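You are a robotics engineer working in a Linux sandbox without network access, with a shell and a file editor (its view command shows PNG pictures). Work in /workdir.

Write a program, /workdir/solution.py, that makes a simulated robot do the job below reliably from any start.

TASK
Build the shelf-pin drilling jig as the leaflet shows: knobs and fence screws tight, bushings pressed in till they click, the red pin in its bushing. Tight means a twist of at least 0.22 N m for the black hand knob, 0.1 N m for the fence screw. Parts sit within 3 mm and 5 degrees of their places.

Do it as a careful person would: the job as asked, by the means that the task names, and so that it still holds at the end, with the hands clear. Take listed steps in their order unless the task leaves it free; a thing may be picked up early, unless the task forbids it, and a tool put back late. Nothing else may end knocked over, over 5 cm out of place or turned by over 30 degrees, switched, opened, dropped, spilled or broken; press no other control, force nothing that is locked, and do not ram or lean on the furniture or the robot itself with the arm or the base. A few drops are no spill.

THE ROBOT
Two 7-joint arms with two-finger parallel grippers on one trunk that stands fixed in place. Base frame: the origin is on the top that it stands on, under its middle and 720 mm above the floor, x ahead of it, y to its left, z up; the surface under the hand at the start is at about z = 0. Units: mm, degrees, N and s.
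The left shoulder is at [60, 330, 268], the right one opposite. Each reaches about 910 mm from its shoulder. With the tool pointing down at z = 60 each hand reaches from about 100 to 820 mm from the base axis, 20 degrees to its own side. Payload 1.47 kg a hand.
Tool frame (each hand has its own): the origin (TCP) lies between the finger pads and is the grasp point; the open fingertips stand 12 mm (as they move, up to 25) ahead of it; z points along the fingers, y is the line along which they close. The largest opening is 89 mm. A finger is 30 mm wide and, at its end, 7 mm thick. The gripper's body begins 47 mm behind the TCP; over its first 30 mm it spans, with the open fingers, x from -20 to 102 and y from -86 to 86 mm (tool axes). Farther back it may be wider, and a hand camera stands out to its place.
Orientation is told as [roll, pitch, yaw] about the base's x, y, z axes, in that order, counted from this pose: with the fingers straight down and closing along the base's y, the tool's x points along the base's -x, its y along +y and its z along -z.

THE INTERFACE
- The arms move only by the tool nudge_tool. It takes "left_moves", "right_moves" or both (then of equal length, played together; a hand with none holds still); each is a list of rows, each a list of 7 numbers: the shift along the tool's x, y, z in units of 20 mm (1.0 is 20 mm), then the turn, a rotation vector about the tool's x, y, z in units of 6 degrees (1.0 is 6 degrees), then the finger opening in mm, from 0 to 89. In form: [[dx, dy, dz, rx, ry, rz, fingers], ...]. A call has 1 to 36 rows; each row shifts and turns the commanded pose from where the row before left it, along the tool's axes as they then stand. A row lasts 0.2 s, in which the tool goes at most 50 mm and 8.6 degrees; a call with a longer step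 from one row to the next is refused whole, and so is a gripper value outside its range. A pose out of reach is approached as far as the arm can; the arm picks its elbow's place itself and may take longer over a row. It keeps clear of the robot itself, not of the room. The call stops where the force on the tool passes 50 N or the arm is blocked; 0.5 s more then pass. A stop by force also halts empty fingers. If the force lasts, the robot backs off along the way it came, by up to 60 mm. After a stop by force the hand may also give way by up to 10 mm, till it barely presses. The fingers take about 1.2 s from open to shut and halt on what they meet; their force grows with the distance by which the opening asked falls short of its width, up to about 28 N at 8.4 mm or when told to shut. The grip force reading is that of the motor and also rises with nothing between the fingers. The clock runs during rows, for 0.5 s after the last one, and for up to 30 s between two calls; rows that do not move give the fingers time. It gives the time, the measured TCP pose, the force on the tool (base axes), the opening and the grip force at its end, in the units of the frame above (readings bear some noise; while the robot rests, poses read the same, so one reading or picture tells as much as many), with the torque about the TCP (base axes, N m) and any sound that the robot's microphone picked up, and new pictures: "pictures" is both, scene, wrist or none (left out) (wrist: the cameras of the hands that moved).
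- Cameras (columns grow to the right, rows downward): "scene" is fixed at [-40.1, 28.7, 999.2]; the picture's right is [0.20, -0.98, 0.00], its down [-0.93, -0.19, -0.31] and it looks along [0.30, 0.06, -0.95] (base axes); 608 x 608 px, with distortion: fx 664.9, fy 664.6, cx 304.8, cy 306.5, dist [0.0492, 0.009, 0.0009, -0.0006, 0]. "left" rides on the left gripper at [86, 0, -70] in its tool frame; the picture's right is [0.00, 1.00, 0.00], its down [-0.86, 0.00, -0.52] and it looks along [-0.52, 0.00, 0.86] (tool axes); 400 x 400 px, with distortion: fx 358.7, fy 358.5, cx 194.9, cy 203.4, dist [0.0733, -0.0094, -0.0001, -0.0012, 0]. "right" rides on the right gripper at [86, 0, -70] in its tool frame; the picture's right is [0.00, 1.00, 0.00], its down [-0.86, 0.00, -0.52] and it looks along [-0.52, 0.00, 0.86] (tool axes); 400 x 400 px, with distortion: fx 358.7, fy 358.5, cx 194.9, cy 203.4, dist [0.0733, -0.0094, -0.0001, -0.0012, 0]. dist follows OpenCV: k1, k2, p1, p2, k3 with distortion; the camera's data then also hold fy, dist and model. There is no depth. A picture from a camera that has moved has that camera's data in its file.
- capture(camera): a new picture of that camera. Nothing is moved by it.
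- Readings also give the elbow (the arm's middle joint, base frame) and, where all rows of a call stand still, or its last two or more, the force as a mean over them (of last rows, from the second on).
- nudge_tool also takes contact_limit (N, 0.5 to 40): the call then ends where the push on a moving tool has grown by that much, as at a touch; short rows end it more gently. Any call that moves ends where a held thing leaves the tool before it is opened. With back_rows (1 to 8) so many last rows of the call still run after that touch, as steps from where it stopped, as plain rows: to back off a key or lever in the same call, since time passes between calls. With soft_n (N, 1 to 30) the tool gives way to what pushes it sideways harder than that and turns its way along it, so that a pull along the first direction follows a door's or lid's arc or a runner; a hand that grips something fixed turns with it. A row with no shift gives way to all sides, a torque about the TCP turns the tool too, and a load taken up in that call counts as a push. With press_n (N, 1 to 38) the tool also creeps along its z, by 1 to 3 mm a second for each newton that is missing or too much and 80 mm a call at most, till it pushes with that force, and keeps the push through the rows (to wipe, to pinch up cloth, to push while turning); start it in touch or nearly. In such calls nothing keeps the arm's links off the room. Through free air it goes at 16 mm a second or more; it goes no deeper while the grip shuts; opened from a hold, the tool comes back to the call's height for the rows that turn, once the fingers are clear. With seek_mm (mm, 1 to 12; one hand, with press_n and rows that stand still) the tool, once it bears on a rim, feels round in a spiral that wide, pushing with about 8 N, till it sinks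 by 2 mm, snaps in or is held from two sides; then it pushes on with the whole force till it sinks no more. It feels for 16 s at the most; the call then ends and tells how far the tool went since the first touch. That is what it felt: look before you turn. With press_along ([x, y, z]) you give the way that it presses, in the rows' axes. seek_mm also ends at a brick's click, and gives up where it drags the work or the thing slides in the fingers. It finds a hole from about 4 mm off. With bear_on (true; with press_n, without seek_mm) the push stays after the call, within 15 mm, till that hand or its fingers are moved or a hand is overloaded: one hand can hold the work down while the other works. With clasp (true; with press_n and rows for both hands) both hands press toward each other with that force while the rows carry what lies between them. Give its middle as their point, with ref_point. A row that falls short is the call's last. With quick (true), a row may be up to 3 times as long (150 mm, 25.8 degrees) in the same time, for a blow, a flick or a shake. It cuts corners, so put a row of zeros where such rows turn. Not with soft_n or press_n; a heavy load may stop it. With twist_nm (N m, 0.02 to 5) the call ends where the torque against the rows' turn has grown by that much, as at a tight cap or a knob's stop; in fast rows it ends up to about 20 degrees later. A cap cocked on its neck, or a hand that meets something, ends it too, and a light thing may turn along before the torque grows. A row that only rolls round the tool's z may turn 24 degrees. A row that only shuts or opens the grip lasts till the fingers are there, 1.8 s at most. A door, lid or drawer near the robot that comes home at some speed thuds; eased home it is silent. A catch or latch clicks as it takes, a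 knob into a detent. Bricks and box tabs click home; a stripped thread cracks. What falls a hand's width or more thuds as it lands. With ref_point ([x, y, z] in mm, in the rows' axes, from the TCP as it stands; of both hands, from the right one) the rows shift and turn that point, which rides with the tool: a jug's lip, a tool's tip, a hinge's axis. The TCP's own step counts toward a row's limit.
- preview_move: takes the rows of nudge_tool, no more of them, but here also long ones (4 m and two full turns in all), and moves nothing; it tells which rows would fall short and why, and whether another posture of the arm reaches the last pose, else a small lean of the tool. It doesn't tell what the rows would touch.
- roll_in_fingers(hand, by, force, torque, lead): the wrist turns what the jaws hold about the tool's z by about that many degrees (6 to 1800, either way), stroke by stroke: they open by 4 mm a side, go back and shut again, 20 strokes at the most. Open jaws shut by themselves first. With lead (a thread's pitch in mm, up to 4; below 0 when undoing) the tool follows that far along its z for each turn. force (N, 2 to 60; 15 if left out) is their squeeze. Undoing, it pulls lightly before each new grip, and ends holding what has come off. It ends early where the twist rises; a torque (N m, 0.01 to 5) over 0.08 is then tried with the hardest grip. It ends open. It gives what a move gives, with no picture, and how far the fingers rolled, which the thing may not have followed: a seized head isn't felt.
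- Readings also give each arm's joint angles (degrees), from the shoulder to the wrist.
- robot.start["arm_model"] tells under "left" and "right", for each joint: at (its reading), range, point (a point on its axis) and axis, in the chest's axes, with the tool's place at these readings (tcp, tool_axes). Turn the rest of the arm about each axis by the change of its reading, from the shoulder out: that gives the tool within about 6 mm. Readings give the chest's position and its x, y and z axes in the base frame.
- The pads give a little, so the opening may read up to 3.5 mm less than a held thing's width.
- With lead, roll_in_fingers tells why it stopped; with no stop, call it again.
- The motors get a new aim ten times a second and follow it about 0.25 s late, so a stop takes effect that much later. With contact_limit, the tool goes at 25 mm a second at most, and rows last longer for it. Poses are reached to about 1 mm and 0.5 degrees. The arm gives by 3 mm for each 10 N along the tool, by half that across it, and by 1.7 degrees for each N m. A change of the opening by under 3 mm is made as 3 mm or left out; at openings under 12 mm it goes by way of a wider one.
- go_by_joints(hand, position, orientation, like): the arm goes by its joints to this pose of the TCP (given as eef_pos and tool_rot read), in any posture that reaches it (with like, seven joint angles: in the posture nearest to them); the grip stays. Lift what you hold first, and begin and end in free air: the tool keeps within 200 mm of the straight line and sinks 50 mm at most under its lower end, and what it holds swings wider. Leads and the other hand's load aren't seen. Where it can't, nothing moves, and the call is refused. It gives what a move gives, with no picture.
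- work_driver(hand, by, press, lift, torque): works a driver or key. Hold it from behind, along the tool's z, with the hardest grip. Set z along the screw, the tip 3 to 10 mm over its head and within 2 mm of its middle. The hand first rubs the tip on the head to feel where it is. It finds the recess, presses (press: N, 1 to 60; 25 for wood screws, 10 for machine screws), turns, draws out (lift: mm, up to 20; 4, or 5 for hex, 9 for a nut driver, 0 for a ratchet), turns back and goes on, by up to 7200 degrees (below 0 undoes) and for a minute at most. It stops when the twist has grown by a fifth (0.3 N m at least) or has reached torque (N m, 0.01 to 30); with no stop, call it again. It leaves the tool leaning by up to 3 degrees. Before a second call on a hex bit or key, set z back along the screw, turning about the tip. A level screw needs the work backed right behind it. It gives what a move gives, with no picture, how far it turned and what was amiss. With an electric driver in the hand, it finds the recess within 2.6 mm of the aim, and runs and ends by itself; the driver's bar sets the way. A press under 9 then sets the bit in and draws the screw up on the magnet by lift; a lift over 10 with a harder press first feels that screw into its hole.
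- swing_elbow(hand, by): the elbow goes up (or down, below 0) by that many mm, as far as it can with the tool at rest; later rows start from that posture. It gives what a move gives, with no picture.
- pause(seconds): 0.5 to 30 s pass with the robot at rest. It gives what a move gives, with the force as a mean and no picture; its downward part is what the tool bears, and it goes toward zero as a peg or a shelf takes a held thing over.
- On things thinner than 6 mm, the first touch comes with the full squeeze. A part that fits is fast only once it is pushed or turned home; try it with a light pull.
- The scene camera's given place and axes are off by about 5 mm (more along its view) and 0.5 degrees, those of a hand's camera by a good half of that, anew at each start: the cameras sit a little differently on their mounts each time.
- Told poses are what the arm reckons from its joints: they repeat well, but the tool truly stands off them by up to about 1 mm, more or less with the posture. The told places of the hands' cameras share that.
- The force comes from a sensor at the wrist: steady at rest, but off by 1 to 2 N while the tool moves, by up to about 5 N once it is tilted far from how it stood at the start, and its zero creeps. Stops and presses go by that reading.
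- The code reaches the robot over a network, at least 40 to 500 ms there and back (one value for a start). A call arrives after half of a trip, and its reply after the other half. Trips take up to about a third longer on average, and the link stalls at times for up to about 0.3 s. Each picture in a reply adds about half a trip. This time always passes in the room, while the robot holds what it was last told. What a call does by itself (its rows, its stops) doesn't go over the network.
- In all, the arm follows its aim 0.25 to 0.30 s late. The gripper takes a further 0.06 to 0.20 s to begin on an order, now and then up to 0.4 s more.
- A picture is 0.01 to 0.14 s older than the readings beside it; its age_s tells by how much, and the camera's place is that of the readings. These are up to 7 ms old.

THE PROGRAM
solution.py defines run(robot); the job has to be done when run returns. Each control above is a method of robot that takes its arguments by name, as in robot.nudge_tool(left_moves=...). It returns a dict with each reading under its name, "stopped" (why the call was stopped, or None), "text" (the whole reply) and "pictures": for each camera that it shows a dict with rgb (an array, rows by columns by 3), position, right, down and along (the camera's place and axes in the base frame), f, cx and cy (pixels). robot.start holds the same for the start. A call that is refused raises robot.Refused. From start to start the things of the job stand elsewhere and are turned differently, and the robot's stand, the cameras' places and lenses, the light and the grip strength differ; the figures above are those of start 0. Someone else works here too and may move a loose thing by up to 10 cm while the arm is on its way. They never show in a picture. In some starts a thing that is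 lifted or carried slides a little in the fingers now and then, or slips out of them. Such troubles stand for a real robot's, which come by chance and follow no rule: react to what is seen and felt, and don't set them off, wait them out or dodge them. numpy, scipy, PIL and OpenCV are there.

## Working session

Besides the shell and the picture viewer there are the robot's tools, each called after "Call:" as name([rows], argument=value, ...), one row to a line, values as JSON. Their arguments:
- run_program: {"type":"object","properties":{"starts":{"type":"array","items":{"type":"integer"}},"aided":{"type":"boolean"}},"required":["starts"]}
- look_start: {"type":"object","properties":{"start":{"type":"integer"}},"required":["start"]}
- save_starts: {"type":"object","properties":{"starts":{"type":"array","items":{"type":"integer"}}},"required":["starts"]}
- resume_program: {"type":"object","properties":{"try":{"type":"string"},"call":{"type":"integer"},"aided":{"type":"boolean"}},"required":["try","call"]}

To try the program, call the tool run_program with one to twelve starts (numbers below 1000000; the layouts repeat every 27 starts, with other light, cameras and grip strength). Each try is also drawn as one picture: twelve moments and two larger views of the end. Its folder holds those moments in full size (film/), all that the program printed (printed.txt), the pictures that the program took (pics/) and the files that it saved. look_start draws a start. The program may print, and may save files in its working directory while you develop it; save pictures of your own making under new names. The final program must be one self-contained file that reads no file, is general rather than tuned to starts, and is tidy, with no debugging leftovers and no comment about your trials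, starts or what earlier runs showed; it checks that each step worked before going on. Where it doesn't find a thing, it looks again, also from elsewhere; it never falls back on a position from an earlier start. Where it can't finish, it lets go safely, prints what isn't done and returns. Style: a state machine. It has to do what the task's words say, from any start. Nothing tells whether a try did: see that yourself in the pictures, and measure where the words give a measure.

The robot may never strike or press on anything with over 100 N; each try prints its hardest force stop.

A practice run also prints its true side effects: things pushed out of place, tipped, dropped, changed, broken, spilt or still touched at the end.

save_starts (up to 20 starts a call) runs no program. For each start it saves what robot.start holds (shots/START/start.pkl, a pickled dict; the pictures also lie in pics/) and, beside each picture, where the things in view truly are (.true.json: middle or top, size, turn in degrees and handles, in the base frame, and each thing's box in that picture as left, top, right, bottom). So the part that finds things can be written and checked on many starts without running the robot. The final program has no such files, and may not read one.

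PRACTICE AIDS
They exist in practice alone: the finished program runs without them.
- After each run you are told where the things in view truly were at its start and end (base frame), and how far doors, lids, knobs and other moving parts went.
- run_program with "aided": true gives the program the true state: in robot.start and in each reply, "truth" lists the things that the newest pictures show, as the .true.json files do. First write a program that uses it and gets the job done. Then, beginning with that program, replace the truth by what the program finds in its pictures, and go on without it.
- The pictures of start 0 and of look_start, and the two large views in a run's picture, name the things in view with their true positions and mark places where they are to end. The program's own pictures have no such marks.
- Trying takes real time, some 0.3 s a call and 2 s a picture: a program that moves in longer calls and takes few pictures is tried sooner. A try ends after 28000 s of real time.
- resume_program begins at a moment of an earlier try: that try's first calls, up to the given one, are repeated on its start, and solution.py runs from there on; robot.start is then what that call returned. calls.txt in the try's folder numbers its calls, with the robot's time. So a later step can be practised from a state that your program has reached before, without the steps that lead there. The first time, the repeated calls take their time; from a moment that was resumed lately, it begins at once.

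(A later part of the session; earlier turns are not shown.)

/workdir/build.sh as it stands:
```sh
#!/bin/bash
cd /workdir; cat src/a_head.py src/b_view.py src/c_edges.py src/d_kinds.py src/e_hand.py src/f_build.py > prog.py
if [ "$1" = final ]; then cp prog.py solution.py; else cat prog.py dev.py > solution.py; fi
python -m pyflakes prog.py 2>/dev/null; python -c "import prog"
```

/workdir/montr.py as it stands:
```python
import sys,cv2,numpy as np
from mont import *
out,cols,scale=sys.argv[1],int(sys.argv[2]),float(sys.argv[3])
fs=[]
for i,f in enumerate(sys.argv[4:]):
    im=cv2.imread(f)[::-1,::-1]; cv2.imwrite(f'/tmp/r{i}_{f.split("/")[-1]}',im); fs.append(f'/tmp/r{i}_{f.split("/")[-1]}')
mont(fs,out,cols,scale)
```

```bash
cd /workdir && cat src/f_build.py
```

```text
# ---------------------------------------------------------------- the job

# Where a part belongs on the jig. rim: the height of its top as its foot meets the stud or the hole.
# mark: the outline of what receives it, with that outline's height.
Seat = namedtuple("Seat", "kind x y rim top mark")
SPACER_SEATS = [Seat(SPACER, BAR_X, y, STUD_TOP + 20, SPACER_TOP, None) for y in STUD_YS]
BAR_SEAT = Seat(BAR, BAR_X, 0, STUD_TOP + 18, BAR_TOP, None)
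WASHER_SEATS = [Seat(WASHER, BAR_X, y, STUD_TOP + 2, WASHER_TOP, None) for y in STUD_YS]
KNOB_SEATS = [Seat(KNOB, BAR_X, y, STUD_TOP + 22.5, KNOB_TOP, None) for y in STUD_YS]
BUSHING_SEATS = [Seat(BUSHING, BAR_X, y, BAR_TOP + 25, BUSHING_TOP, (holes(6.2, [0]), BAR_TOP)) for y in BUSHING_YS]
PIN_SEAT = Seat(PIN, BAR_X, BUSHING_YS[-1], BUSHING_TOP + 47, PIN_TOP, (BUSHING.outlines, BUSHING_TOP))
FENCE_SEAT = Seat(FENCE, FENCE_X, 0, BASE_TOP + 20, FENCE_TOP, None)
SCREW_SEATS = [Seat(SCREW, FENCE_X, y, FENCE_TOP + 34, LOOSE_SCREW_TOP, (holes(3.3, [0]), FENCE_TOP)) for y in SCREW_YS]

# The places, round the one aimed at, at which a part is tried on its seat.
PECKS = [np.zeros(2)] + [spot((0, 0, angle + 30 * ring), 1.2 * ring, 0)
                         for ring in (1, 1.75) for angle in range(0, 360, 60)]
LOOKOUTS, OVERLOOK = [(330, 180), (380, 60), (280, 290), (450, 180)], (60, 130)
# Places and yaws from which a hand sees the rear of the bench and the foot of its own arm.
REAR_LOOKOUTS = {"left": [((150, 150), -180), ((267, 405), -160), ((60, 550), -90)],
                 "right": [((150, -150), -180), ((267, -405), -200), ((60, -550), -270)]}
# The bench's rear begins at this x; a hand gets there by a gate on either side of its own column.
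REAR, GATE_YAW, GATES = 100, -180, {"left": [(70, 150), (220, 540)], "right": [(70, -150), (220, -540)]}
POLE = post((0, 0), 600, 55, 600)
COLUMNS = POLE + [
    block for x, y in SHOULDERS.values()
    for block in (*post((x, y), 150, 51, 150), *post((x, y), 600, 75, 450), box((x - 80, y, 0, 60), (35, 25, 60)))]
FLANGE_RADIUS = 60
FLANGES = [block for place in SHOULDERS.values() for block in post(place, 12, FLANGE_RADIUS, 12)]
WITHIN_REACH = (270, 0), (390, 680)
HANDOVER = np.array([290, 0, 330])
# How far from the tray's corner a flat washer is pushed; much nearer, it would tip over the edge.
CORNER_GOAL = 7
HALF_TURNS = np.arange(-720, 361, 180)
ATTEMPTS = 12


def plan_pushes(start, goal, tray, posts):
    """First pushes, best first, that lead a flat washer between the posts (x, y, radius) to the goal.

    Gives the end of each push, and how far to the side of the washer the shut fingers go behind it.
    A push is better if the fingers can rest on the tray from its start.
    """
    def margin(points):
        return (PARTS_TRAY.size[:2] - abs((points - tray[:2]) @ turn(tray[2])[:2, :2])).min(-1)

    nodes = np.array([start, goal, *(spot(tray, x, y) for x in range(-36, 13, 6) for y in range(-63, 64, 7))])
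    lengths = np.linalg.norm(nodes - nodes[:, None], axis=2, keepdims=True) + 1e-9
    ways = (nodes - nodes[:, None]) / lengths
    lefts = ways[..., ::-1] * (-1, 1)
    ahead, aside = (np.einsum("ijk,ipk->ijp", axis, posts[:, :2] - nodes[:, None]) for axis in (ways, lefts))
    washer = np.where(ahead > 0, np.hypot(np.maximum(ahead - lengths, 0), aside) - WASHER.size[0], np.inf)
    beyond = np.maximum(0, np.maximum(-35 - ahead, ahead - lengths + 8))
    sides, costs = (0, 4, -4, 8, -8), []
    for side in sides:
        room = (np.minimum(washer, np.hypot(beyond, np.maximum(0, abs(aside - side) - 15))) - posts[:, 2]).min(2)
        overlap = np.max([margin(nodes[:, None] - 16 * ways + (side + edge) * lefts) for edge in (-13, 13)], 0)
        costs.append(1 + lengths[..., 0] / 200 + 3 / room.clip(1e-3, 6) + 4 * ramp(overlap, 5, 1) + abs(side) / 100)
    best = np.where((lengths[..., 0] > 1) & (margin(nodes) > 3 + lengths[..., 0] / 14), np.min(costs, 0), np.inf)
    rest = np.where(np.arange(len(nodes)) == 1, 0, np.inf)
    for _ in range(5):
        rest = np.minimum(rest, (best + rest).min(1))
    totals = best[0] + rest
    return [(nodes[k], sides[np.argmin(costs, 0)[0, k]]) for k in np.argsort(totals)[:30] if totals[k] < 30]


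class Builder:
    """What is known about the bench, and the steps of the job."""

    def __init__(self, robot):
        self.robot, self.left, self.right = robot, Hand(robot, "left"), Hand(robot, "right")
        self.jig, self.bench, self.seated, self.things, self.leaflet = None, None, [], [], []
        self.doubted, self.first_views, self.jig_views, self.troubles = [], [], [], []
        self.wanted, self.unchecked, self.stand = None, None, None

    # ------------------------------------------------------------ knowing where things are

    def pose_of(self, seat):
        return np.array([*spot(self.jig, seat.x, seat.y), self.jig[2], seat.top])

    @property
    def trays(self):
        return [thing for thing in self.things if thing.kind in (BUSHING_TRAY, PARTS_TRAY)]

    @property
    def tray(self):
        for thing in self.things:
            if thing.kind is PARTS_TRAY:
                return thing
        raise Trouble("the parts tray is not in sight")

    @property
    def pegs(self):
        return [spot(thing.pose, *peg) for thing in self.things if thing.kind is PARTS_TRAY for peg in PEGS]

    def floor_at(self, place):
        """The height of the table, the base or the tray under this place."""
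        low = np.array([[*place[:2], 1]])
        floors = Thing(BASE, self.jig), *self.trays
        return max([0] + [thing.pose[3] for thing in floors if clearance(low, thing.blocks) < 0])

    def jig_blocks(self, jig):
        """The studs and the seated parts of a jig with this pose."""
        parts = [Thing(seat.kind, (*spot(jig, seat.x, seat.y), jig[2], seat.top)) for seat in self.seated]
        studs = [post(spot(jig, BAR_X, y), STUD_TOP, 4, STUD_TOP - BASE_TOP) for y in STUD_YS]
        return [block for blocks in studs + [part.blocks for part in parts] for block in blocks]

    def obstacles(self, but=(), margin=0):
        """The blocks of all that is known; but for the base and the trays, they are swollen by the margin."""
        if self.jig is None:
            return COLUMNS
        things = [thing for thing in self.things if thing not in but]
        floors = Thing(BASE, self.jig).blocks + [thing.blocks[0] for thing in things if thing in self.trays]
        blocks = [part for thing in things if thing not in self.trays for part in thing.blocks]
        blocks += [box((*thing.pose[:2], self.bench[2], STAND_TOP), STAND_SIZE)
                   for thing in things if thing.kind is DRIVER]
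        blocks += [part for peg in self.pegs for part in post(peg, PEG_TOP, PEG_RADIUS, PEG_TOP)]
        return floors + swollen(blocks + COLUMNS + self.leaflet + self.jig_blocks(self.jig), margin)

    def fit_jig(self, view, jig, reach, blocks=()):
        """The pose of the jig, measured by its base and the parts on it, and the share of their edges that shows."""
        parts = [outline._replace(points=outline.points + (seat.x, seat.y, seat.top - BASE_TOP))
                 for seat in self.seated if seat.kind in (BAR, BUSHING, FENCE) for outline in seat.kind.outlines]
        blocks = [*self.jig_blocks(jig), *blocks]
        whole, share = fit([view], BASE_CLOSE_UP + parts, jig, reach, blocks, (1, 1, 1, 0))
        base, own_share = fit([view], BASE_CLOSE_UP, whole, 2, blocks, (1, 1, 1, 0))
        return base if own_share > 0.7 and apart(base, whole) < 2 else whole, share

    def spot_jig(self, view, centre, half):
        """The pose of the jig, if this view shows it anywhere round this place."""
        if BAR_SEAT not in self.seated:
            return next((base.pose for base in find(BASE, [view], centre, half) if base.score > 0.4), None)
        guesses = find_board(BASE.size, "not table", [view], centre, half, BASE_TOP)[:3]
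        fits = [self.fit_jig(view, (*spot(guess, x, y), *guess[2:]), 6)
                for guess, _ in guesses for x in (-6, 6) for y in range(-30, 31, 10)]
        return next((pose for pose, share in sorted(fits, key=lambda pair: -pair[1]) if share > 0.55), None)

    def look_from(self, hand, place, height, yaw=ALONG):
        self.travel(hand, (*place[:2], height), yaw)
        view = hand.look()
        view.blocks += self.leaflet
        return view

    def find_jig(self):
        """Finds the base, looking from one place after another."""
        self.use(self.left, WIDE)
        for lookout in LOOKOUTS:
            view = self.look_from(self.left, lookout, HIGH)
            jig = self.spot_jig(view, lookout, (170, 260))
            if jig is not None:
                self.jig, self.bench = jig, jig if self.bench is None else self.bench
                self.things = self.things or find(BAR, [view], spot(jig, 130, 0), 130, least=0.3)[:1]
                return
        raise Trouble("the base is not in sight")

    def calibrate(self, hand):
        """Learns how the camera sits from views all round the base, and the fingertips' height by touch."""
        self.use(hand, WIDE)
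        middle = spot(self.jig, 30, 0)
        low, high = hand.yaw_range(middle)
        yaws = [yaw for yaw in range(90, -451, -90) if low - 5 < yaw < high + 5]
        views = [self.look_from(hand, middle, 130, yaw) for yaw in yaws]
        views += [self.look_from(hand, middle - 50 * turn(yaw)[:2, 0], 250, yaw)
                  for yaw in yaws[::-1] if yaw % 180 == 0]
        bars = [(BAR.outlines, thing.pose) for thing in self.things if thing.kind is BAR]
        correction, _ = fit_mount(views, [(BASE_CLOSE_UP, self.jig), *bars])
        for view in views:
            view.remount(correction)
        pose, share = fit(views, BASE_CLOSE_UP, self.jig, 10, free=(1, 1, 1, 0))
        if share < 0.7:
            raise Trouble("the views of the base do not agree")
        self.jig = pose
        hand.calibrate(views, correction)
        hand.opening = 24
        self.travel(hand, (*spot(self.jig, -23, 0), BASE_TOP + 33), ALONG)
        hand.slide(BASE_TOP + 18, 0.7, 2.5)
        excess = hand.tcp[2] - fingertips(hand.width) - BASE_TOP
        if abs(excess) > 2.5:
            raise Trouble("the base is not felt")
        hand.shift_readings((0, 0, excess))
        hand.slide(LOW, 30)

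    def survey(self):
        """Looks over the bench and notes all that is not yet on the jig; at every third attempt from other places."""
        attempt = len(self.troubles) + 1
        shift = spot((0, 0, 43 * attempt), 35 * (attempt % 3 == 0), 0)
        sights = []
        for hand, places in ((self.left, [(30, 340), (80, 420), (130, 340), (130, 130), OVERLOOK]),
                             (self.right, [(60, -440), (10, -220), (110, -190)])):
            self.use(hand, WIDE)
            lookouts = [(spot(self.bench, *place) + shift, ALONG) for place in places] + REAR_LOOKOUTS[hand.side]
            sights.append([self.look_from(hand, place, HIGH, yaw) for place, yaw in lookouts])
        left, middle, right, everywhere = sights[0][:3], sights[0][3:5], sights[1][1:3], sum(sights, [])
        self.leaflet = self.leaflet or find_leaflet(left + middle, spot(self.bench, 250, 0), (100, 160))
        for view in everywhere:
            view.blocks += COLUMNS + self.leaflet + self.jig_blocks(self.jig)
        self.things, missed = self.trays, []
        for kind, count, views, centre, half in (
                (BUSHING_TRAY, 1, left, (30, 280), 80), (PARTS_TRAY, 1, right, (30, -280), 80),
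                (BAR, 1, middle, (60, 0), (210, 160)), (FENCE, 1, middle, (60, 0), (210, 160)),
                (SPACER, 2, left + middle, (90, 170), (240, 320)), (KNOB, 2, left + middle, (90, 170), (240, 320)),
                (BUSHING, 6, left + middle, (50, 170), (200, 320)), (PIN, 1, right, (30, -250), 170),
                (WASHER, 2, right, (30, -250), 170), (SCREW, 2, right, (30, -250), 170),
                (DRIVER, 1, right, (110, -260), 150)):
            count -= sum(known.kind is kind for known in (*self.things, *self.seated, self.unchecked) if known)
            if count > 0:
                found = self.sift(find(kind, views, spot(self.bench, *centre), half, self.pegs, 0.4))[:count]
                self.things += found
                if sum(not self.doubts(thing) for thing in found) < count or kind is self.wanted:
                    missed.append((kind, found, count))
        for kind, found, count in missed:
            self.search_bench(kind, everywhere, found, count)
        self.first_views = self.first_views or everywhere

    def search_bench(self, kind, views, found, count):
        """Makes up the count of a kind, of which these are found in their usual places, from all over the bench."""
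        region = spot(self.bench, 30, -65), (240, 470)
        self.things = [thing for thing in self.things if thing not in found]
        found = self.sift(found + find(kind, views, *region, self.pegs, 0.4))[:count]
        sure = [thing for thing in found if min(thing.share, thing.score) > 0.7 and not self.doubts(thing)]
        if len(sure) < count:
            found = self.sift(found + self.search_fallen(kind, views, region, sure))
        self.things += found[:count]

    def search_fallen(self, kind, views, region, sure):
        """Leads to a fallen part that is not one of the sure ones, first from what has changed since earlier views."""
        earlier = self.first_views if kind.body else self.jig_views if kind is self.wanted else []
        changes = [view.since(first, darker=kind is not FENCE)
                   for view in views for first in earlier if apart(view.eye, first.eye) < 8]
        if not kind.body:
            guesses = kind.search(changes, self.jig[:2], 150, kind.size[2] + BASE_TOP / 2) if changes else []
            return [Thing(kind, (*pose[:3], self.floor_at(pose) + kind.size[2]), score, 0.7)
                    for pose, score in guesses if score > 0.4]
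        masks = self.obstacles(margin=4) + swollen([part for thing in sure for part in thing.blocks], 3)
        leads = self.sift(find_fallen(kind, changes, *WITHIN_REACH, self.floor_at, masks)) if changes else []
        if all(map(self.doubts, leads)):
            leads += find_fallen(kind, views, *region, self.floor_at, masks + swollen(FLANGES, 6))
        return leads

    def sift(self, things):
        """The things, best first, without those that would reach into something or into a better one."""
        solids = [box(other.pose, other.kind.size) for other in (Thing(BASE, self.jig), *self.things)
                  if not other.is_round]
        solids += self.jig_blocks(self.jig) + COLUMNS + swollen(self.leaflet, 20)
        pegs = [block for peg in self.pegs for block in post(peg, 40, PEG_RADIUS, 40)]
        kept = []
        for thing in sorted(things, key=self.merit, reverse=True):
            room = clearance(thing.point(1)[None], solids + pegs * (thing.kind.size != WASHER.size))
            rivals = kept + [other for other in self.things if other.is_round and self.merit(other) > self.merit(thing)]
< truncated lines 252-748 >
....pose, posts):
            heading = bearing(washer.pose, end)
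            first, last = (np.array([*spot((*place[:2], heading), -behind, side), height])
                           for place, behind in ((washer.pose, 23), (end, 19)))
            yaw, room = self.roomiest_yaw(hand, [first, last], heading + ALONG + HALF_TURNS, 0, [washer, self.tray])
            if room > 0.5:
                break
        else:
            raise Trouble("there is no room to push the washer")
        hand.opening = 0
        self.travel(hand, first + (0, 0, 50), yaw)
        hand.settle(first + (0, 0, 15), yaw)
        hand.slide(height - 3, 1, 2)
        if hand.tcp[2] > height + 0.7:
            raise Trouble("the fingers do not get behind the washer")
        if hand.tcp[2] > height - 1.8:
            hand.glide(hand.aim + (*(last - hand.tcp)[:2], 0), 3, 22, press_n=3)
        else:
            hand.settle(first, yaw)
            hand.glide(hand.aim + 12 * turn(heading)[:, 0], 2, 8)
        washer.pose[:2] = spot((*hand.tcp[:2], heading), 19, -side)
        hand.glide(np.array([*spot((*hand.aim[:2], heading), -2, 0), height + 6]), 3)
        hand.slide(height + 50, 20)

    # ------------------------------------------------------------ putting things in place

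    @staticmethod
    def sight_load(hand, view, expected):
        """Notes how the load has shifted; one view cannot tell along from down, so down is taken till it is felt."""
        load, is_felt = hand.load, hand.load.failures > 0
        free = 1, is_felt, not expected.is_round, not is_felt
        pose, share = fit_held(view, load.kind.outlines, expected.pose, free)
        if share > 0.65:
            x, y, z = view.tool.T @ (pose - expected.pose)[[0, 1, 3]]
            hand.load = load._replace(offset=load.offset + (x * (abs(x) > 1.8), y, z * (z > 1.8)),
                                      skew=load.skew + pose[2] - expected.pose[2])

    def carry_to(self, hand, seat):
        """Brings the held part over its seat; gives the pose at which it is to go down."""
        view = self.sight_jig(hand, seat)
        expected = self.load_in(hand, view)
        self.sight_load(hand, view, expected)
        pose = self.pose_of(seat)
        if seat.mark:
            outlines, height = seat.mark
            mark, share = fit([view], outlines, (*pose[:3], height), 2, expected.blocks)
            if share > 0.5 and apart(mark, pose) < 1.5:
                pose[:2] = mark[:2]
        return pose

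    @staticmethod
    def insert(hand, pose, rim):
        """Feels the held thing past the rim, trying round about, and lowers it till it rests."""
        load = hand.load
        yaw = hand.yaw if Thing(load.kind, pose).is_round else pose[2] - load.skew
        offset = turn(yaw) @ DOWN @ load.offset
        is_plug = load.kind in (BUSHING, PIN, FENCE, SCREW)
        height = rim + 10
        for peck in PECKS[:2] if is_plug else PECKS:
            hand.settle(np.array([*(pose[:2] + peck), height]) - offset, yaw)
            rests = hand.slide(max(rim - 6, pose[3] - 4) - offset[2], 0.8, 2.5)
            if rests and is_plug and hand.tcp[2] + offset[2] > pose[3] + 1:
                hand.seek()
            if not rests or pose[3] + 1.8 < hand.tcp[2] + offset[2] < rim - 2.2:
                rests = hand.slide(pose[3] - 5 - offset[2], 3, 5)
            top = hand.tcp[2] + offset[2]
            if not rests:
                raise Trouble(f"the seat of the {load.kind.name} is not felt")
            if top < max(rim - 5, pose[3] + 1.8):
                return top
            height = max(top, rim) + 3
            hand.slide(height - offset[2], 3)
        hand.load = load._replace(offset=load.offset + (0, 0, np.clip(top - rim, -4, 8)), failures=load.failures + 1)
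        raise Trouble(f"the {load.kind.name} does not go in")

    def set_on(self, seat):
        """Sets a part on its seat, unless that is done and only the check is due; gives the hand that is there."""
        if seat is self.unchecked:
            return self.left
        hand = self.get(seat)
        pose = self.carry_to(hand, seat)
        self.insert(hand, pose + (0, 0, 0, 7.5 * (seat.kind is KNOB)), seat.rim)
        if seat.kind is KNOB:
            hand.slide(hand.aim[2] - 2.3, 1)
            hand.roll(min(240, hand.yaw - hand.yaw_range(pose)[0] - 5), 15, twist_nm=0.2)
        self.unchecked = seat
        self.let_go(hand, 0 if seat.kind in (BUSHING, SCREW) else LOW)
        return hand

    def confirm(self, seat, is_there):
        self.unchecked = None
        if not is_there:
            raise Trouble(f"the {seat.kind.name} is not on its seat")
        self.seated.append(seat)

    def fit_part(self, seat):
        """Sets a part on its seat and sees that it is there. A knob is only started on its thread."""
        self.confirm(seat, self.is_seen_on(self.set_on(seat), seat, 6.5 * (seat.kind is KNOB)))

    def set_screw(self, seat):
        """Drops a screw into its hole and feels that it stands there."""
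        self.confirm(seat, abs(self.press(self.set_on(seat), seat, 0)[0] - seat.top) < 2.5)

    def press(self, hand, seat, force):
        """Touches a part with the shut fingers, and presses on it; gives its height and whether it clicked."""
        self.use(hand)
        hand.opening = 0
        place = self.pose_of(seat)
        self.travel(hand, (*place[:2], seat.top + 14 + fingertips(0)), place[2] + ALONG)
        hand.grip(0)
        if hand.slide(seat.top - 5 + fingertips(0), 1, 3) and force:
            hand.slide(hand.aim[2] - 24, 1, force)
        felt = hand.tcp[2] - fingertips(0), hand.heard_click
        hand.slide(LOW, 30)
        return felt

    def fit_bushing(self, seat):
        """Drops a bushing into its hole and presses it home till it clicks."""
        height, clicked = self.press(self.set_on(seat), seat, 36)
        if height > seat.top + 0.6 and not clicked:
            raise Trouble("the bushing did not click")
        self.confirm(seat, height > seat.top - 3)

    def tighten_knob(self, seat):
        """Runs a knob down and tightens it, while the other hand holds the jig by the guide bar."""
        hand, helper = (self.left, self.right) if seat.y > 0 else (self.right, self.left)
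        self.use(helper, 54)
        hold = BAR_SEAT._replace(y=-np.sign(seat.y) * 80)
        self.sight_jig(helper, hold)
        x, y, heading, _ = self.pose_of(hold)
        yaw = heading + (ALONG if helper is self.left else ALONG - 180)
        self.travel(helper, (x, y, BAR_TOP + 35), yaw)
        helper.settle(np.array([x, y, BAR_TOP + 32]), yaw)
        if helper.slide(BAR_TOP - 14 + fingertips(36), 3, 5):
            raise Trouble("the fingers do not get round the guide bar")
        helper.grip(0)
        hand.opening = 45
        place = self.pose_of(seat)
        first = hand.yaw_range(place)[1] - 15
        view = self.look_from(hand, place, LOW, first)
        knob = Thing(KNOB, place + (0, 0, 0, 7))
        jig, share = self.fit_jig(view, self.jig, 4, knob.blocks)
        if share > 0.5:
            place = spot(jig, seat.x, seat.y)
        hand.settle(np.array([*place[:2], KNOB_TOP + 40]), first)
        if hand.slide(KNOB_TOP + 15, 3, 5):
            raise Trouble("the fingers do not get round the knob")
        twist = self.screw_down(hand)
        hand.slide(LOW, 20)
        helper.grip(54)
        helper.slide(LOW, 20)
        self.park(helper)
        if twist < 0.27:
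            raise Trouble("the knob is not tight")
        if abs(self.press(hand, seat, 0)[0] - KNOB_TOP) > 1.5:
            raise Trouble("the knob is not down")

    @staticmethod
    def screw_down(hand):
        """Turns the knob stroke by stroke till it is tight; gives the greatest twist."""
        first, height, snug, greatest = hand.yaw, hand.aim[2], False, 0
        for _ in range(18):
            slack = hand.twist
            hand.grip(0)
            if abs(hand.width - 2 * KNOB.size[0]) > 2.5:
                raise Trouble("the fingers missed the knob")
            if snug:
                while greatest < KNOB_TWIST and first - hand.yaw < 2 * LOBE:
                    hand.roll(5, 5)
                    greatest = max(greatest, hand.twist - slack)
            else:
                hand.slide(height - 1, 1)
                hand.roll(5 * LOBE, twist_nm=0.1)
            snug = snug or bool(hand.reply["stopped"])
            hand.grip(45)
            if greatest > 0.27:
                break
            hand.slide(height, 2)
            hand.roll(-LOBE * np.floor((first + 10 - hand.yaw) / LOBE))
            first = hand.yaw
        return greatest

    # ------------------------------------------------------------ the driver

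    def take_driver(self):
        if not self.right.load:
            self.fetch(self.right, DRIVER)
            self.stand = self.stand or self.right.load

    def sight_bit(self, view):
        """Takes the held driver to be where its bit is, which is in line with both ends of its panel."""
        hand, length = self.right, DRIVER.size[2]
        pose = np.array([*view.tcp[:2], *self.load_in(hand, view).pose[2:]])
        slid, share = fit_held(view, DRIVER.outlines[:1], pose, (1, 0, 1, 1))
        if share > 0.6 and slid[3] < pose[3] - 2:
            pose[3] = slid[3]
        (upper, one), (lower, other) = (fit([view], [end], pose, 4, free=(1, 1, 1, 0)) for end in DRIVER.outlines)
        if min(one, other) > 0.6:
            tip = lower + (lower - upper) * (length - PANEL_FOOT) / (PANEL_FOOT - PANEL_TOP)
            offset = view.tool.T @ ((*tip[:2], pose[3] - length) - view.tcp) - (0, 0, length)
            hand.load = hand.load._replace(offset=offset)

    def drive_screw(self, seat):
        """Sets the bit on a screw and runs the driver till its clutch clicks."""
        hand = self.right
        self.take_driver()
        for peck in PECKS[:7]:
            self.sight_bit(self.sight_jig(hand, seat, HIGH - 20))
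            pose = self.pose_of(seat)
            yaw = pose[2] + ALONG
            tip = turn(yaw) @ DOWN @ (hand.load.offset + (0, 0, DRIVER.size[2]))
            hand.settle(np.array([*(pose[:2] + 2 * peck), LOOSE_SCREW_TOP + 12]) - tip, yaw)
            hand.slide(FENCE_TOP - 3 - tip[2], 1, 3)
            touch = hand.tcp[2]
            hand.slide(hand.aim[2] + 7, 3)
            hand.note(self.robot.work_driver(hand=hand.side, by=3600, press=12, lift=4, torque=0.3), astray=True)
            done = hand.heard_click and hand.tcp[2] < max(SCREW_TOP - 1 - tip[2], touch - 4.5)
            hand.slide(hand.aim[2] + 20, 4)
            if done:
                return
        raise Trouble("the screw is not tight")

    def stow_driver(self):
        """Puts the driver's bit back into the hole in the middle of its stand."""
        hand, taken = self.right, self.stand
        self.take_driver()
        view = self.look_from(hand, taken.origin, HIGH - 20, taken.yaw)
        self.sight_bit(view)
        found = find_round(hole_score, [view], taken.origin[:2], 20, STAND_TOP)
        if not found:
            raise Trouble("the driver's stand is not where it was")
        pose = np.array([*found[0][0][:2], taken.yaw + taken.skew, DRIVER_TOP])
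        if self.insert(hand, pose, STAND_TOP + DRIVER.size[2]) > DRIVER_TOP + 25:
            raise Trouble("the driver does not go into its stand")
        self.let_go(hand, HIGH)
        self.things.append(Thing(DRIVER, pose))

    # ------------------------------------------------------------ the state machine

    def clear_hands(self):
        for hand in (self.right, self.left):
            self.park(hand)

    def free_hands(self):
        """Lifts the hands off the work, the higher one first; one that has a load keeps it."""
        for hand in sorted((self.left, self.right), key=lambda hand: -hand.aim[2]):
            if not hand.load and hand.aim[2] < LOW - 5:
                hand.grip(min(WIDE, hand.width + 10))
            hand.stand_up()
            if hand.aim[2] < LOW - 5:
                hand.slide(LOW, 10)
            if not (hand.load and hand.load.kind is DRIVER):
                self.park(hand)

    def recover(self):
        """Frees the hands and, unless one of them has a load, looks round anew."""
        self.free_hands()
        if not (self.left.load or self.right.load):
            self.find_jig()
            if self.first_views:
                self.survey()

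    def give_up(self):
        """Puts down what is held where it came from, and clears the hands."""
        self.free_hands()
        for hand in (self.left, self.right):
            if hand.load:
                self.put_back(hand)
        self.clear_hands()

    def states(self):
        """The states of the job in the leaflet's order, each with its action."""
        left, right = self.left, self.right
        states = {"clear the hands": self.clear_hands, "find the jig": self.find_jig,
                  "calibrate the left hand": partial(self.calibrate, left),
                  "calibrate the right hand": partial(self.calibrate, right), "survey the bench": self.survey}
        for name, action, seats in (
                ("fit spacer", self.fit_part, SPACER_SEATS), ("fit guide bar", self.fit_part, [BAR_SEAT]),
                ("fit washer", self.fit_part, WASHER_SEATS), ("start knob", self.fit_part, KNOB_SEATS),
                ("tighten knob", self.tighten_knob, KNOB_SEATS[::-1]),
                ("press in bushing", self.fit_bushing, BUSHING_SEATS), ("fit pin", self.fit_part, [PIN_SEAT]),
                ("fit fence", self.fit_part, [FENCE_SEAT]), ("set screw", self.set_screw, SCREW_SEATS)):
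            states.update({f"{name} {number}": partial(action, seat) for number, seat in enumerate(seats, 1)})
        states["take the driver"] = self.take_driver
        states.update({f"drive screw {n}": partial(self.drive_screw, seat) for n, seat in enumerate(SCREW_SEATS, 1)})
        return {**states, "put the driver back": self.stow_driver, "withdraw": self.clear_hands}


def run(robot):
    """Goes from state to state; a state that fails leads to "recover" and back, or to "give up"."""
    builder = Builder(robot)
    actions = builder.states()
    pending = list(actions)
    actions.update({"recover": builder.recover, "give up": builder.give_up})
    state = pending[0]
    while state != "end":
        try:
            actions[state]()
        except (Trouble, robot.Refused) as trouble:
            print(f"{state}: {trouble}")
            builder.troubles.append(trouble)
            state = "end" if state == "give up" else "recover" if len(builder.troubles) < ATTEMPTS else "give up"
            continue
        if state == pending[0]:
            pending, builder.troubles = pending[1:], []
        state = "end" if state == "give up" or not pending else pending[0]
    print(f'Not done: "{pending[0]}" and all that follows it.' if pending else "The jig is built.")
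```

```bash
cd /workdir && sed -n 250,520p src/f_build.py
```

```text
            room = clearance(thing.point(1)[None], solids + pegs * (thing.kind.size != WASHER.size))
            rivals = kept + [other for other in self.things if other.is_round and self.merit(other) > self.merit(thing)]
            if room >= (0 if thing.is_round else 5) and all(apart(thing.middle, other.middle) > 16 for other in rivals):
                kept.append(thing)
        return kept

    def doubts(self, thing):
        """How often something like this thing has turned out not to be there."""
        alike = [other for other in self.doubted if (thing.tilt > 0) == (other.tilt > 0)]
        return sum(apart(thing.middle, other.middle) < (15 if thing.tilt else 6) for other in alike)

    def merit(self, thing):
        """How likely the thing is real; the bolts on an arm's flange look like fallen parts."""
        is_on_flange = any(apart(thing.middle, place) < FLANGE_RADIUS + 3 for place in SHOULDERS.values())
        return thing.share * thing.score - 0.25 * (self.doubts(thing) + is_on_flange)

    def sight_jig(self, hand, seat, height=LOW):
        """Goes over the seat and measures the jig from there; gives the view."""
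        self.use(hand)
        for _ in range(3):
            pose = self.pose_of(seat)
            view = self.look_from(hand, pose, height, pose[2] + ALONG)
            jig, share = self.fit_jig(view, self.jig, 5, self.load_in(hand, view).blocks if hand.load else [])
            if share < 0.6:
                jig = self.spot_jig(self.look_from(hand, spot(self.jig, 0, 60), HIGH), self.jig[:2], 130)
            self.jig = self.jig if jig is None else jig
            if share >= 0.6 and apart(self.pose_of(seat), pose) < 4:
                return view
        raise Trouble("the jig is not where it was")

    @staticmethod
    def load_in(hand, view):
        """The held thing, where it is thought to be in this view."""
        x, y, top = view.tcp + view.tool @ hand.load.offset
        return Thing(hand.load.kind, (x, y, bearing((0, 0), -view.tool[:2, 0]) + hand.load.skew, top))

    def is_seen_on(self, hand, seat, proud):
        """Looks, from two heights if need be, whether the part is on its seat or stands this proud of it."""
        for height in (LOW, LOW + 40):
            view = self.sight_jig(hand, seat, height)
            expected = Thing(seat.kind, self.pose_of(seat) + (0, 0, 0, proud))
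            seen = expected.measured([view], 2, self.jig_blocks(self.jig))
            if seen.share > 0.4 and apart(seen.pose, expected.pose) < 2 and (seen.is_round or seen.shows_holes([view])):
                return True
        return False

    # ------------------------------------------------------------ moving about

    def other(self, hand):
        return self.right if hand is self.left else self.left

    def use(self, hand, opening=None):
        """Gets the other hand out of this one's way."""
        self.park(self.other(hand))
        if opening and not hand.load:
            hand.opening = opening

    def park(self, hand):
        """Brings the hand to its side of the bench; if the arm is caught by the other one, by way of the middle."""
        if not hand.is_parked:
            try:
                self.travel(hand, PARKS[hand.side], ALONG)
            except OutOfReach:
                self.travel(hand, (*HANDOVER[:2], max(LOW, hand.aim[2])), hand.allowed_yaw(HANDOVER, hand.yaw))
                self.travel(hand, PARKS[hand.side], ALONG)
            hand.unwind()

    def travel(self, hand, place, yaw):
        """Goes up, across and down; close to its own shoulder, the arm swings its elbow out before it goes down."""
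        if self.leaflet and clearance(hand.shape(place, turn(yaw) @ DOWN), self.leaflet) < -10:
            raise Trouble(f"the {hand.side} hand has no room by the leaflet")
        route = self.plan_route(hand, place, yaw)
        if route and place[2] < LOW + 50 and apart(place, SHOULDERS[hand.side]) < FOLDED + 30:
            hand.move(*route)
            hand.swing_out()
            route = []
        hand.move(*route, (place, yaw))

    def plan_route(self, hand, place, yaw):
        """The first route, up and across to over a place, that keeps clear of all tall things."""
        if apart(hand.aim, place) < 8 and abs(hand.yaw - yaw) < 6:
            return []
        tall = [part for part in self.obstacles() if part.origin[2] + part.high[2] > PIN_TOP + 5]
        routes = []
        for level in (LOW, HIGH):
            first, last = max(level, hand.aim[2]), max(level, place[2])
            up, over = (*hand.aim[:2], max(first, last)), (*place[:2], max(first, last))
            routes.append([(up, hand.yaw), (over, yaw)])
            routes.append([(up, hand.yaw), (over, np.clip(hand.yaw, *hand.yaw_range(place))), (over, yaw)])
            if self.jig is not None and self.other(hand).is_parked:
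                pivot = spot(self.jig, 30, 0)
                turns = np.clip((hand.yaw, yaw), *hand.yaw_range(pivot))
                routes.append([((*hand.aim[:2], first), hand.yaw), ((*pivot, first), turns[0]),
                               ((*pivot, last), turns[1]), ((*place[:2], last), yaw)])
        if min(hand.aim[0], place[0]) < REAR:
            routes += [[(up, hand.yaw), ((*gate, HIGH), GATE_YAW), (over, yaw)] for gate in GATES[hand.side]]
        routes = [route for route in routes if all(hand.reaches(at) for at, _ in route)] or routes

        def room(route):
            steps = hand.line(route, 30, 15)[len(hand.line(route[:1], 30, 15)) - 1:]
            return min(15, *(clearance(hand.shape(*step)[::3], tall) for step in steps))

        return routes[0] if room(routes[0]) >= 15 else max(routes, key=lambda route: round(room(route) / 3))

    # ------------------------------------------------------------ taking things

    def next_thing(self, kind):
        """The thing of this kind to take next. Washers on pegs come first, then the one nearest the tray's corner."""
        choice = [thing for thing in self.things if thing.kind.size == kind.size]
        if not choice:
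            raise Trouble(f"no {kind.name} is in sight")
        if kind is WASHER:
            corner = self.corner(self.right)
            choice.sort(key=lambda washer: (washer.pose[3] != PEG_TOP, apart(washer.pose, corner)))
        return choice[0]

    def hand_for(self, kind):
        """The hand that holds a thing, else the nearer one, unless only the other can take it with the tool upright."""
        for hand in (self.left, self.right):
            if hand.load:
                return hand
        reaches = {hand: apart(self.next_thing(kind).pose, SHOULDERS[hand.side]) for hand in (self.left, self.right)}
        swaps = sum(isinstance(trouble, OutOfReach) for trouble in self.troubles)
        swaps += 130 < min(reaches.values()) < FOLDED and max(reaches.values()) < STRETCHED
        return sorted(reaches, key=reaches.get)[int(swaps % 2)]

    def roomiest_yaw(self, hand, places, yaws, opening, but):
        """The yaw at which the hand has most room with its TCP at these places, and that room."""
        low, high = hand.yaw_range(places[0])
        tips = places[0][2] - fingertips(opening)
        blocks = [part for part in self.obstacles(but)
                  if part.origin[2] + part.high[2] > tips and clearance(np.array(places), [part]) < 200]

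        def room(yaw):
            sweep = np.linspace(GATE_YAW, yaw, 8) if places[0][0] < REAR else []
            return min(9, *(clearance(hand.shape(place, turn(yaw) @ DOWN, opening), blocks) for place in places),
                       *(clearance(hand.shape(places[0], turn(angle) @ DOWN, opening), POLE) for angle in sweep))

        rooms = {yaw: room(yaw) for yaw in [yaw for yaw in yaws if low < yaw < high] or yaws}
        yaw = max(rooms, key=lambda yaw: rooms[yaw] - abs(yaw - ALONG) / 150)
        return yaw, rooms[yaw]

    def grip_pose(self, hand, thing):
        """The place of the TCP and the yaw at which the thing is to be gripped."""
        x, y, heading, top = thing.pose
        place = np.array([x, y, top - thing.kind.bite + fingertips(2 * thing.kind.size[0])])
        if not thing.is_round:
            return place, heading + ALONG
        yaws = heading + HALF_TURNS if thing.kind is LEANING_WASHER or thing.tilt else range(-450, 91, 10)
        return place, self.roomiest_yaw(hand, [place], yaws, hand.opening, [thing])[0]

    def revise(self, thing, found):
        """Replaces what was known of a thing by what a close look has found."""
        self.things.remove(thing)
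        if not found:
            self.doubted.append(thing)
            raise Trouble(f"the {thing.kind.name} is not where it was")
        self.things.insert(0, found[0])
        return found[0]

    def examine(self, hand, kind):
        """Brings the hand over a thing of this kind and measures it from there."""
        thing = self.next_thing(kind)
        if kind in (BAR, FENCE):
            return self.examine_board(hand, thing)
        if thing.is_round and (thing.tilt or self.troubles and kind is not WASHER):
            thing = self.examine_fallen(hand, thing)
        if thing.tilt:
            return thing
        _, yaw = self.grip_pose(hand, thing)
        for _ in range(3):
            top = thing.pose[3]
            views = [self.look_from(hand, thing.pose, height, yaw) for height in (max(LOW, top + 110), top + 75)]
            if kind is WASHER:
                tray = self.tray.measured(views, 3)
                self.tray.pose = tray.pose if tray.share > 0.6 else self.tray.pose
            found = find(kind, views, thing.pose[:2], 15, self.pegs, 0.42, [thing], [top] * (top not in kind.tops))
            before, thing = thing, self.revise(thing, found)
            earlier, (_, yaw) = yaw, self.grip_pose(hand, thing)
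            if apart(thing.pose, before.pose) < 10 and abs(yaw - earlier) < 25:
                break
        return thing

    def examine_board(self, hand, thing):
        """Measures the guide bar or the fence, and tells whether it lies free, on its side, or on or by something."""
        kind, (place, yaw) = thing.kind, self.grip_pose(hand, thing)
        views = [self.look_from(hand, place, height, yaw) for height in (LOW, thing.pose[3] + 75)]
        seen = thing.measured(views, 6)
        ends = [spot(seen.pose, 0, end * kind.size[1]) for end in (1, -1)]
        rise = max(seen.pose[3] - kind.size[2], *map(self.floor_at, ends))
        if rise > 0 or self.room_by(hand, thing, seen) < 1:
            found = [fallen(kind, *seen.middle, seen.pose[2], AWRY)] if seen.share > 0.3 else []
        elif kind is FENCE and self.troubles and not seen.shows_holes(views):
            found = [fallen(kind, *seen.middle, seen.pose[2], 90)] if seen.share > 0.55 else []
        else:
            found = [seen] if seen.share > 0.55 and seen.shows_holes(views) else []
        return self.revise(thing, found)

    def room_by(self, hand, thing, moved):
        """How much room the fingers would have for a thing if it lay where the moved one does."""
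        place, yaw = self.grip_pose(hand, moved)
        return self.roomiest_yaw(hand, [place], [yaw], 2 * thing.kind.size[0] + 6, [thing])[1]

    def fetch(self, hand, kind):
        """Finds a thing of this kind and takes it."""
        self.use(hand, 2 * kind.size[0] + (26 if kind is DRIVER else 11))
        if hand.is_swung or abs(hand.joints[2]) > 80:
            self.park(hand)
        if kind is WASHER:
            return self.fetch_washer(hand)
        if kind.body and apart(self.next_thing(kind).pose, SHOULDERS[hand.side]) < FOLDED:
            return self.reach_in(hand, self.next_thing(kind))
        thing = self.examine(hand, kind)
        if thing.tilt:
            return self.take_fallen(hand, thing)
        if thing.is_round and self.room_by(hand, thing, thing) < 2:
            return self.take_hemmed_in(hand, thing)
        return self.take(hand, thing, *self.grip_pose(hand, thing))

    def get(self, seat):
        """Gives a hand that holds this seat's part upright."""
        if not seat.kind.body and seat.kind is not self.wanted:
            self.use(self.left, WIDE)
            self.jig_views = [self.look_from(self.left, spot(self.bench, *OVERLOOK), HIGH)]
        self.wanted = seat.kind
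        for _ in range(8):
            hand = self.hand_for(seat.kind)
            if not hand.load:
                if not seat.kind.body:
                    self.use(hand, 60)
                    with suppress(Trouble):
                        self.sight_jig(hand, seat)
                self.fetch(hand, seat.kind)
            elif hand.load.tilt > 70:
                self.hand_over(hand)
            elif hand.load.tilt or hand.load.failures > 1:
                self.set_down(hand)
            else:
                return hand
        raise Trouble(f"the {seat.kind.name} does not come upright")

    def take(self, hand, thing, place, yaw):
        """Grips a thing from above and lifts it clear."""
        kind = thing.kind
        but = [thing, self.tray] if kind.size == WASHER.size else [thing]
        if self.roomiest_yaw(hand, [place], [yaw], hand.opening, but)[1] < 2.5:
            hand.opening = 2 * kind.size[0] + 6
        self.pinch(hand, thing, place, yaw)
        if abs(hand.width - 2 * kind.size[0]) > 2.5:
            self.doubted.append(thing)
            raise Trouble(f"the fingers missed the {kind.name}")
        if kind in (BAR, FENCE) and not thing.shows_holes([hand.look()]):
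            raise Trouble(f"the fingers are not at the middle of the {kind.name}")
        self.lift(hand, thing, AWRY * (kind is LEANING_WASHER or thing.tilt > 0))

    def take_hemmed_in(self, hand, thing):
        """Grips a part that stands close to others off its middle or by its very top, to be set down in the open."""
        yaws = [hand.allowed_yaw(thing.middle, ALONG + angle) for angle in range(-90, 90, 10)]
        grips = [self.rate_grip(hand, thing, thing.point(depth - 6) + aside * turn(yaw)[:, 0], [yaw],
                                2 * thing.kind.size[0] + 5, 4 / depth)
                 for yaw in yaws for depth in (3.5, 5, 7) for aside in (-6, 0, 6)]
        self.seize(hand, thing, max(grips), np.inf)

    @staticmethod
    def pinch(hand, thing, place, yaw, wary=False):
        """Feels the fingers down round a thing, if wary from above all its neighbours, and shuts them."""
        slack, top = 9 if thing.tilt else 2.5, max(thing.blocks[0].origin[2], PIN_TOP * wary)
        hand.settle((*place[:2], top + 10 + fingertips(hand.opening)), yaw)
        if hand.slide(place[2], 2, 3) and hand.slide(place[2], 1, 3) and hand.tcp[2] > place[2] + slack:
            raise Trouble(f"the fingers do not get round the {thing.kind.name}")
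        hand.grip(0)
```

```bash
cd /workdir && ls runs/089_start482 runs/089_start490 && wc -l runs/089_start482/calls.txt runs/089_start490/calls.txt && ls runs/089_start482/pics | wc -l && ls runs/089_start490/pics | wc -l && head -5 runs/089_start482/calls.txt && cat pic.sh res.py dev.py
```

```text
runs/089_start482:
calls.txt
film
film.png
pics
printed.txt
solution.py

runs/089_start490:
calls.txt
film
film.png
pics
printed.txt
solution.py
 1171 runs/089_start482/calls.txt
 1071 runs/089_start490/calls.txt
 2242 total
596
474
1 4.3 s nudge_tool
2 8.1 s nudge_tool
3 9.9 s go_by_joints
4 13.3 s nudge_tool
5 13.6 s capture
#!/bin/bash
# pic.sh run cols scale n1 n2 ... -> montage of the looks with these numbers
r=$1; c=$2; s=$3; shift 3; F=()
for n in "$@"; do F+=("runs/$r/pics/$(ls runs/$r/pics | grep png | grep -v '^000' | sort -n | sed -n ${n}p)"); done
echo ${F[@]} | sed 's/runs[^ ]*pics.//g'; python montr.py m1.png $c $s "${F[@]}"
import sys,pickle,os
# res.py run "state" ["stop state"]
os.system('/workdir/build.sh'); n,b=pickle.load(open(f'/workdir/runs/{sys.argv[1]}/states.pkl','rb'))[sys.argv[2]]
open('/workdir/solution.py','a').write(f"\nRESUME=({sys.argv[2]!r},{n},{b!r})\nSTOP_AT={(sys.argv[3] if len(sys.argv)>3 else None)!r}\n"); print('call',n)

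import base64
f=f'/workdir/runs/{sys.argv[1]}/firsts.pkl'
if os.path.exists(f): open('/workdir/solution.py','a').write(f"FIRSTS={base64.b64encode(open(f,'rb').read())!r}\n")


# ======== development wrapper
import pickle as _pk, time as _time, traceback as _tb
_run=run
def run(robot):
    f=open('trace.txt','w'); G=globals(); S={'n':0,'t':0,'pic':0,'T':{}}; views=[]
    def log(*a): print(*a,file=f,flush=True)
    def fm(a,d=1): return '['+' '.join(f'{x:.{d}f}' for x in np.ravel(a))+']'
    def truth(r):
        for t in r.get('truth',[]):
            key=(t['name'],tuple(t['centre']),t.get('tilt'))
            if key not in S['T']: S['T'][key]=1; log('      T',t['name'],t['centre'],t.get('yaw'),t.get('tilt'))
    class P:
        start=robot.start; Refused=robot.Refused
        def __getattr__(s,name):
            def call(**kw):
                r=getattr(robot,name)(**kw); S['n']+=1
                if name=='capture': S['pic']+=1; truth(r); return r
                if name=='preview_move': return r
                h='left' if 'left_moves' in kw else 'right' if 'right_moves' in kw else kw.get('hand'); S['t']=r['time_s']
                import sys; fr=sys._getframe(1); names=[]
                while fr and len(names)<3:
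                    if fr.f_code.co_name not in('play','w','<lambda>','<listcomp>','follow','glide'): names.append(fr.f_code.co_name)
                    fr=fr.f_back
                log(f"#{S['n']} {r['time_s']:.0f} {h[0]} {names[1]}.{names[0]}",fm(r[h+'_eef_pos']),fm(r[h+'_tool_rot']),'F'+fm(r[h+'_contact_force']),'Tz%.2f'%r[h+'_wrist_torque'][2],'w',r[h+'_gripper_width'],'J'+fm(np.array(r[h+'_joint angles'])[[0,2,4]],0),r.get('heard',''),('STOP '+r['stopped'][:150]) if r['stopped'] else '')
                known=('time_s','stopped','text','pictures','truth','heard','chest position','chest axes')
                extra={k:v for k,v in r.items() if k not in known and not k.startswith(('left','right','stop'))}
                if extra: log('      X',extra)
                if name=='work_driver' or (kw.get('twist_nm') and not r['stopped'] and r['time_s']-S.get('t0',0)<2.5): log(r['text'][:200],'...',r['text'][r['text'].find('chest axes'):])
                S['t0']=r['time_s']
                return r
            return call
    _look=Hand.look
    def look(h):
        v=_look(h); v.n=S['pic']; views.append(dict(n=v.n,call=S['n'],side=h.side,cor=h.correction,tcp=v.tcp,tool=v.tool,blocks=[tuple(b) for b in v.blocks],width=float(h.width),state=S.get('state'),load=h.load and (h.load.kind.name,h.load.offset,h.load.skew)))
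        log('   look',v.n); return v
    Hand.look=look
    _fit=G['fit']
    def fit(vs,outlines,pose,*a,**k):
        p,q=_fit(vs,outlines,pose,*a,**k)
        import sys; fr=sys._getframe(1); n=fr.f_code.co_name
        if n=='measured': n=fr.f_locals['self'].kind.name+'/'+fr.f_back.f_code.co_name
        if n=='fit_jig': n=fr.f_back.f_code.co_name
        if n=='<genexpr>': n='held'
        if not n.endswith(('find','<listcomp>','leaning_washer','spot_jig')): log('   fit',n,[v.n for v in vs],fm(p,2),'d',fm(p[:3]-np.array(pose[:3]),2),'%.2f'%q)
        return p,q
    G['fit']=fit
    _find=G['find']
    def find(kind,vs,*a,**k):
        T=_find(kind,vs,*a,**k); log('   find',kind.name,[v.n for v in vs],*['%s%s %.2f*%.2f'%(fm(t.pose),'L' if t.kind is LEANING_WASHER else '',t.share,t.score) for t in T[:8]]); return T
    G['find']=find
    _ff=G['fit_fallen']
    def fit_fallen(kind,vs,place,floor,step,blocks):
        t=_ff(kind,vs,place,floor,step,blocks)
        if t.score>0.35 or step<1: log('   fallen',kind.name,[v.n for v in vs] if step<1 else '',fm(t.middle),'head %.0f tilt %.0f q %.2f'%(t.pose[2],t.tilt,t.score))
        return t
    G['fit_fallen']=fit_fallen
    _cal=Hand.calibrate
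    def cal(h,vs,c): _cal(h,vs,c); log('   cal',fm(c[:3]),fm(np.degrees(c[3:])),fm(h.bias,2),fm(h.lens_to_tcp,2))
    Hand.calibrate=cal
    _carry=Builder.carry_to; dropped=set()
    def carry_to(b,hand,seat):
        import zlib; name=S['state']; rng=np.random.default_rng([zlib.crc32(name.encode()),int(abs(b.bench[0]*1000+b.bench[1]*100)),SEED])
        p=max([v for k,v in DROP.items() if k in name]+[0])
        if name not in dropped and rng.random()<p:
            dropped.add(name); log('   DROP',name); goal=b.pose_of(seat)[:2]
            hand.slide(LOW,30)
            path=hand.line([((*goal,LOW),hand.yaw)],40)[:8]; k=rng.integers(0,min(3,len(path))); rows=[]
            for i,(place,axes) in enumerate(path[:k+2]+path[:k+2][-1:]*6):
                rows.append([float(v) for v in (*(hand.axes.T@(place-hand.aim)/20),0,0,0,hand.load.width+9 if k<=i<k+3 else 0)]); hand.aim=place
            hand.note(b.robot.nudge_tool(**{f"{hand.side}_moves":rows}),True)
        return _carry(b,hand,seat)
    Builder.carry_to=carry_to
    import io as _io, base64 as _b64
    names={}
    for k,v in list(G.items()):
        if isinstance(v,(Kind,Seat)) or (isinstance(v,type) and k in ('Thing','Hand','Load','Block','Trouble','OutOfReach','Seat')): names[k]=v
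        elif k.endswith('_SEATS'): names.update({f'{k}{i}':x for i,x in enumerate(v)})
    ids={id(v):k for k,v in names.items()}
    class Pk(_pk.Pickler):
        def persistent_id(s,o):
            if isinstance(o,View):
                if o.n not in firsts:
                    firsts[o.n]=({**o.picture,'rgb':cv2.imencode('.png',np.asarray(o.picture['rgb'],np.uint8))[1].tobytes()},o.tcp,o.tool,o.eye,o.axes); _pk.dump(firsts,open('firsts.pkl','wb'))
                return ('view',o.n)
            return 'robot' if isinstance(o,P) else ids.get(id(o))
    firsts={}
    def unview(n):
        pic,tcp,tool,eye,axes=_pk.loads(_b64.b64decode(FIRSTS))[n]; pic['rgb']=cv2.imdecode(np.frombuffer(pic['rgb'],np.uint8),1)
        v=View(pic,np.zeros(6),tcp,tool,[]); v.eye,v.axes,v.n=eye,axes,n; return v
    class Up(_pk.Unpickler):
        def persistent_load(s,k): return S['P'] if k=='robot' else unview(k[1]) if isinstance(k,tuple) else names[k]
    def save(b,name):
        if b.troubles: name+='+%d'%len(b.troubles)
        for h in (b.left,b.right): h.reply={k:v for k,v in h.reply.items() if k not in ('pictures','truth','arm_model')}
        o=_io.BytesIO(); Pk(o).dump(b.__dict__); saved[name]=(S['n'],_b64.b64encode(o.getvalue()).decode()); _pk.dump(saved,open('states.pkl','wb'))
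    saved={}
    if RESUME:
        S['n']=RESUME[1]; _init=Builder.__init__
        def init(b,r): _init(b,r); b.__dict__.update(Up(_io.BytesIO(_b64.b64decode(RESUME[2]))).load())
        Builder.__init__=init
    _states=Builder.states
    def states(b):
        A=_states(b); S['b']=b
        if RESUME: K=list(A); A={k:A[k] for k in K[K.index(RESUME[0].split('+')[0]):]}; '+' in RESUME[0] and dropped.add(RESUME[0].split('+')[0])
        def wrapd(name,fn):
            def w():
                log('==',name,'call',S['n'],'t',S['t']); S['state']=name
                save(b,name)
                if name==STOP_AT: raise SystemExit
                if any(k in name for k in SKIP): return
                if DROP and len(b.troubles)>=5: log('!! GIVEUP',name); b.give_up(); return
                try: fn()
                except Exception as e: log('!!',name,repr(e)); raise
            return w
        return {k:wrapd(k,v) for k,v in A.items()}
    Builder.states=states
    truth(robot.start); t0=_time.process_time()
    S['P']=P()
    try: _run(S['P'])
    except SystemExit: pass
    except Exception: log(_tb.format_exc()); print(_tb.format_exc()[-600:])
    _pk.dump(views,open('views.pkl','wb')); print('calls',S['n'],'t',S['t'],'cpu %.0f'%(_time.process_time()-t0))
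STOP_AT=None; RESUME=None; DROP={}; SEED=0; SKIP=()
```

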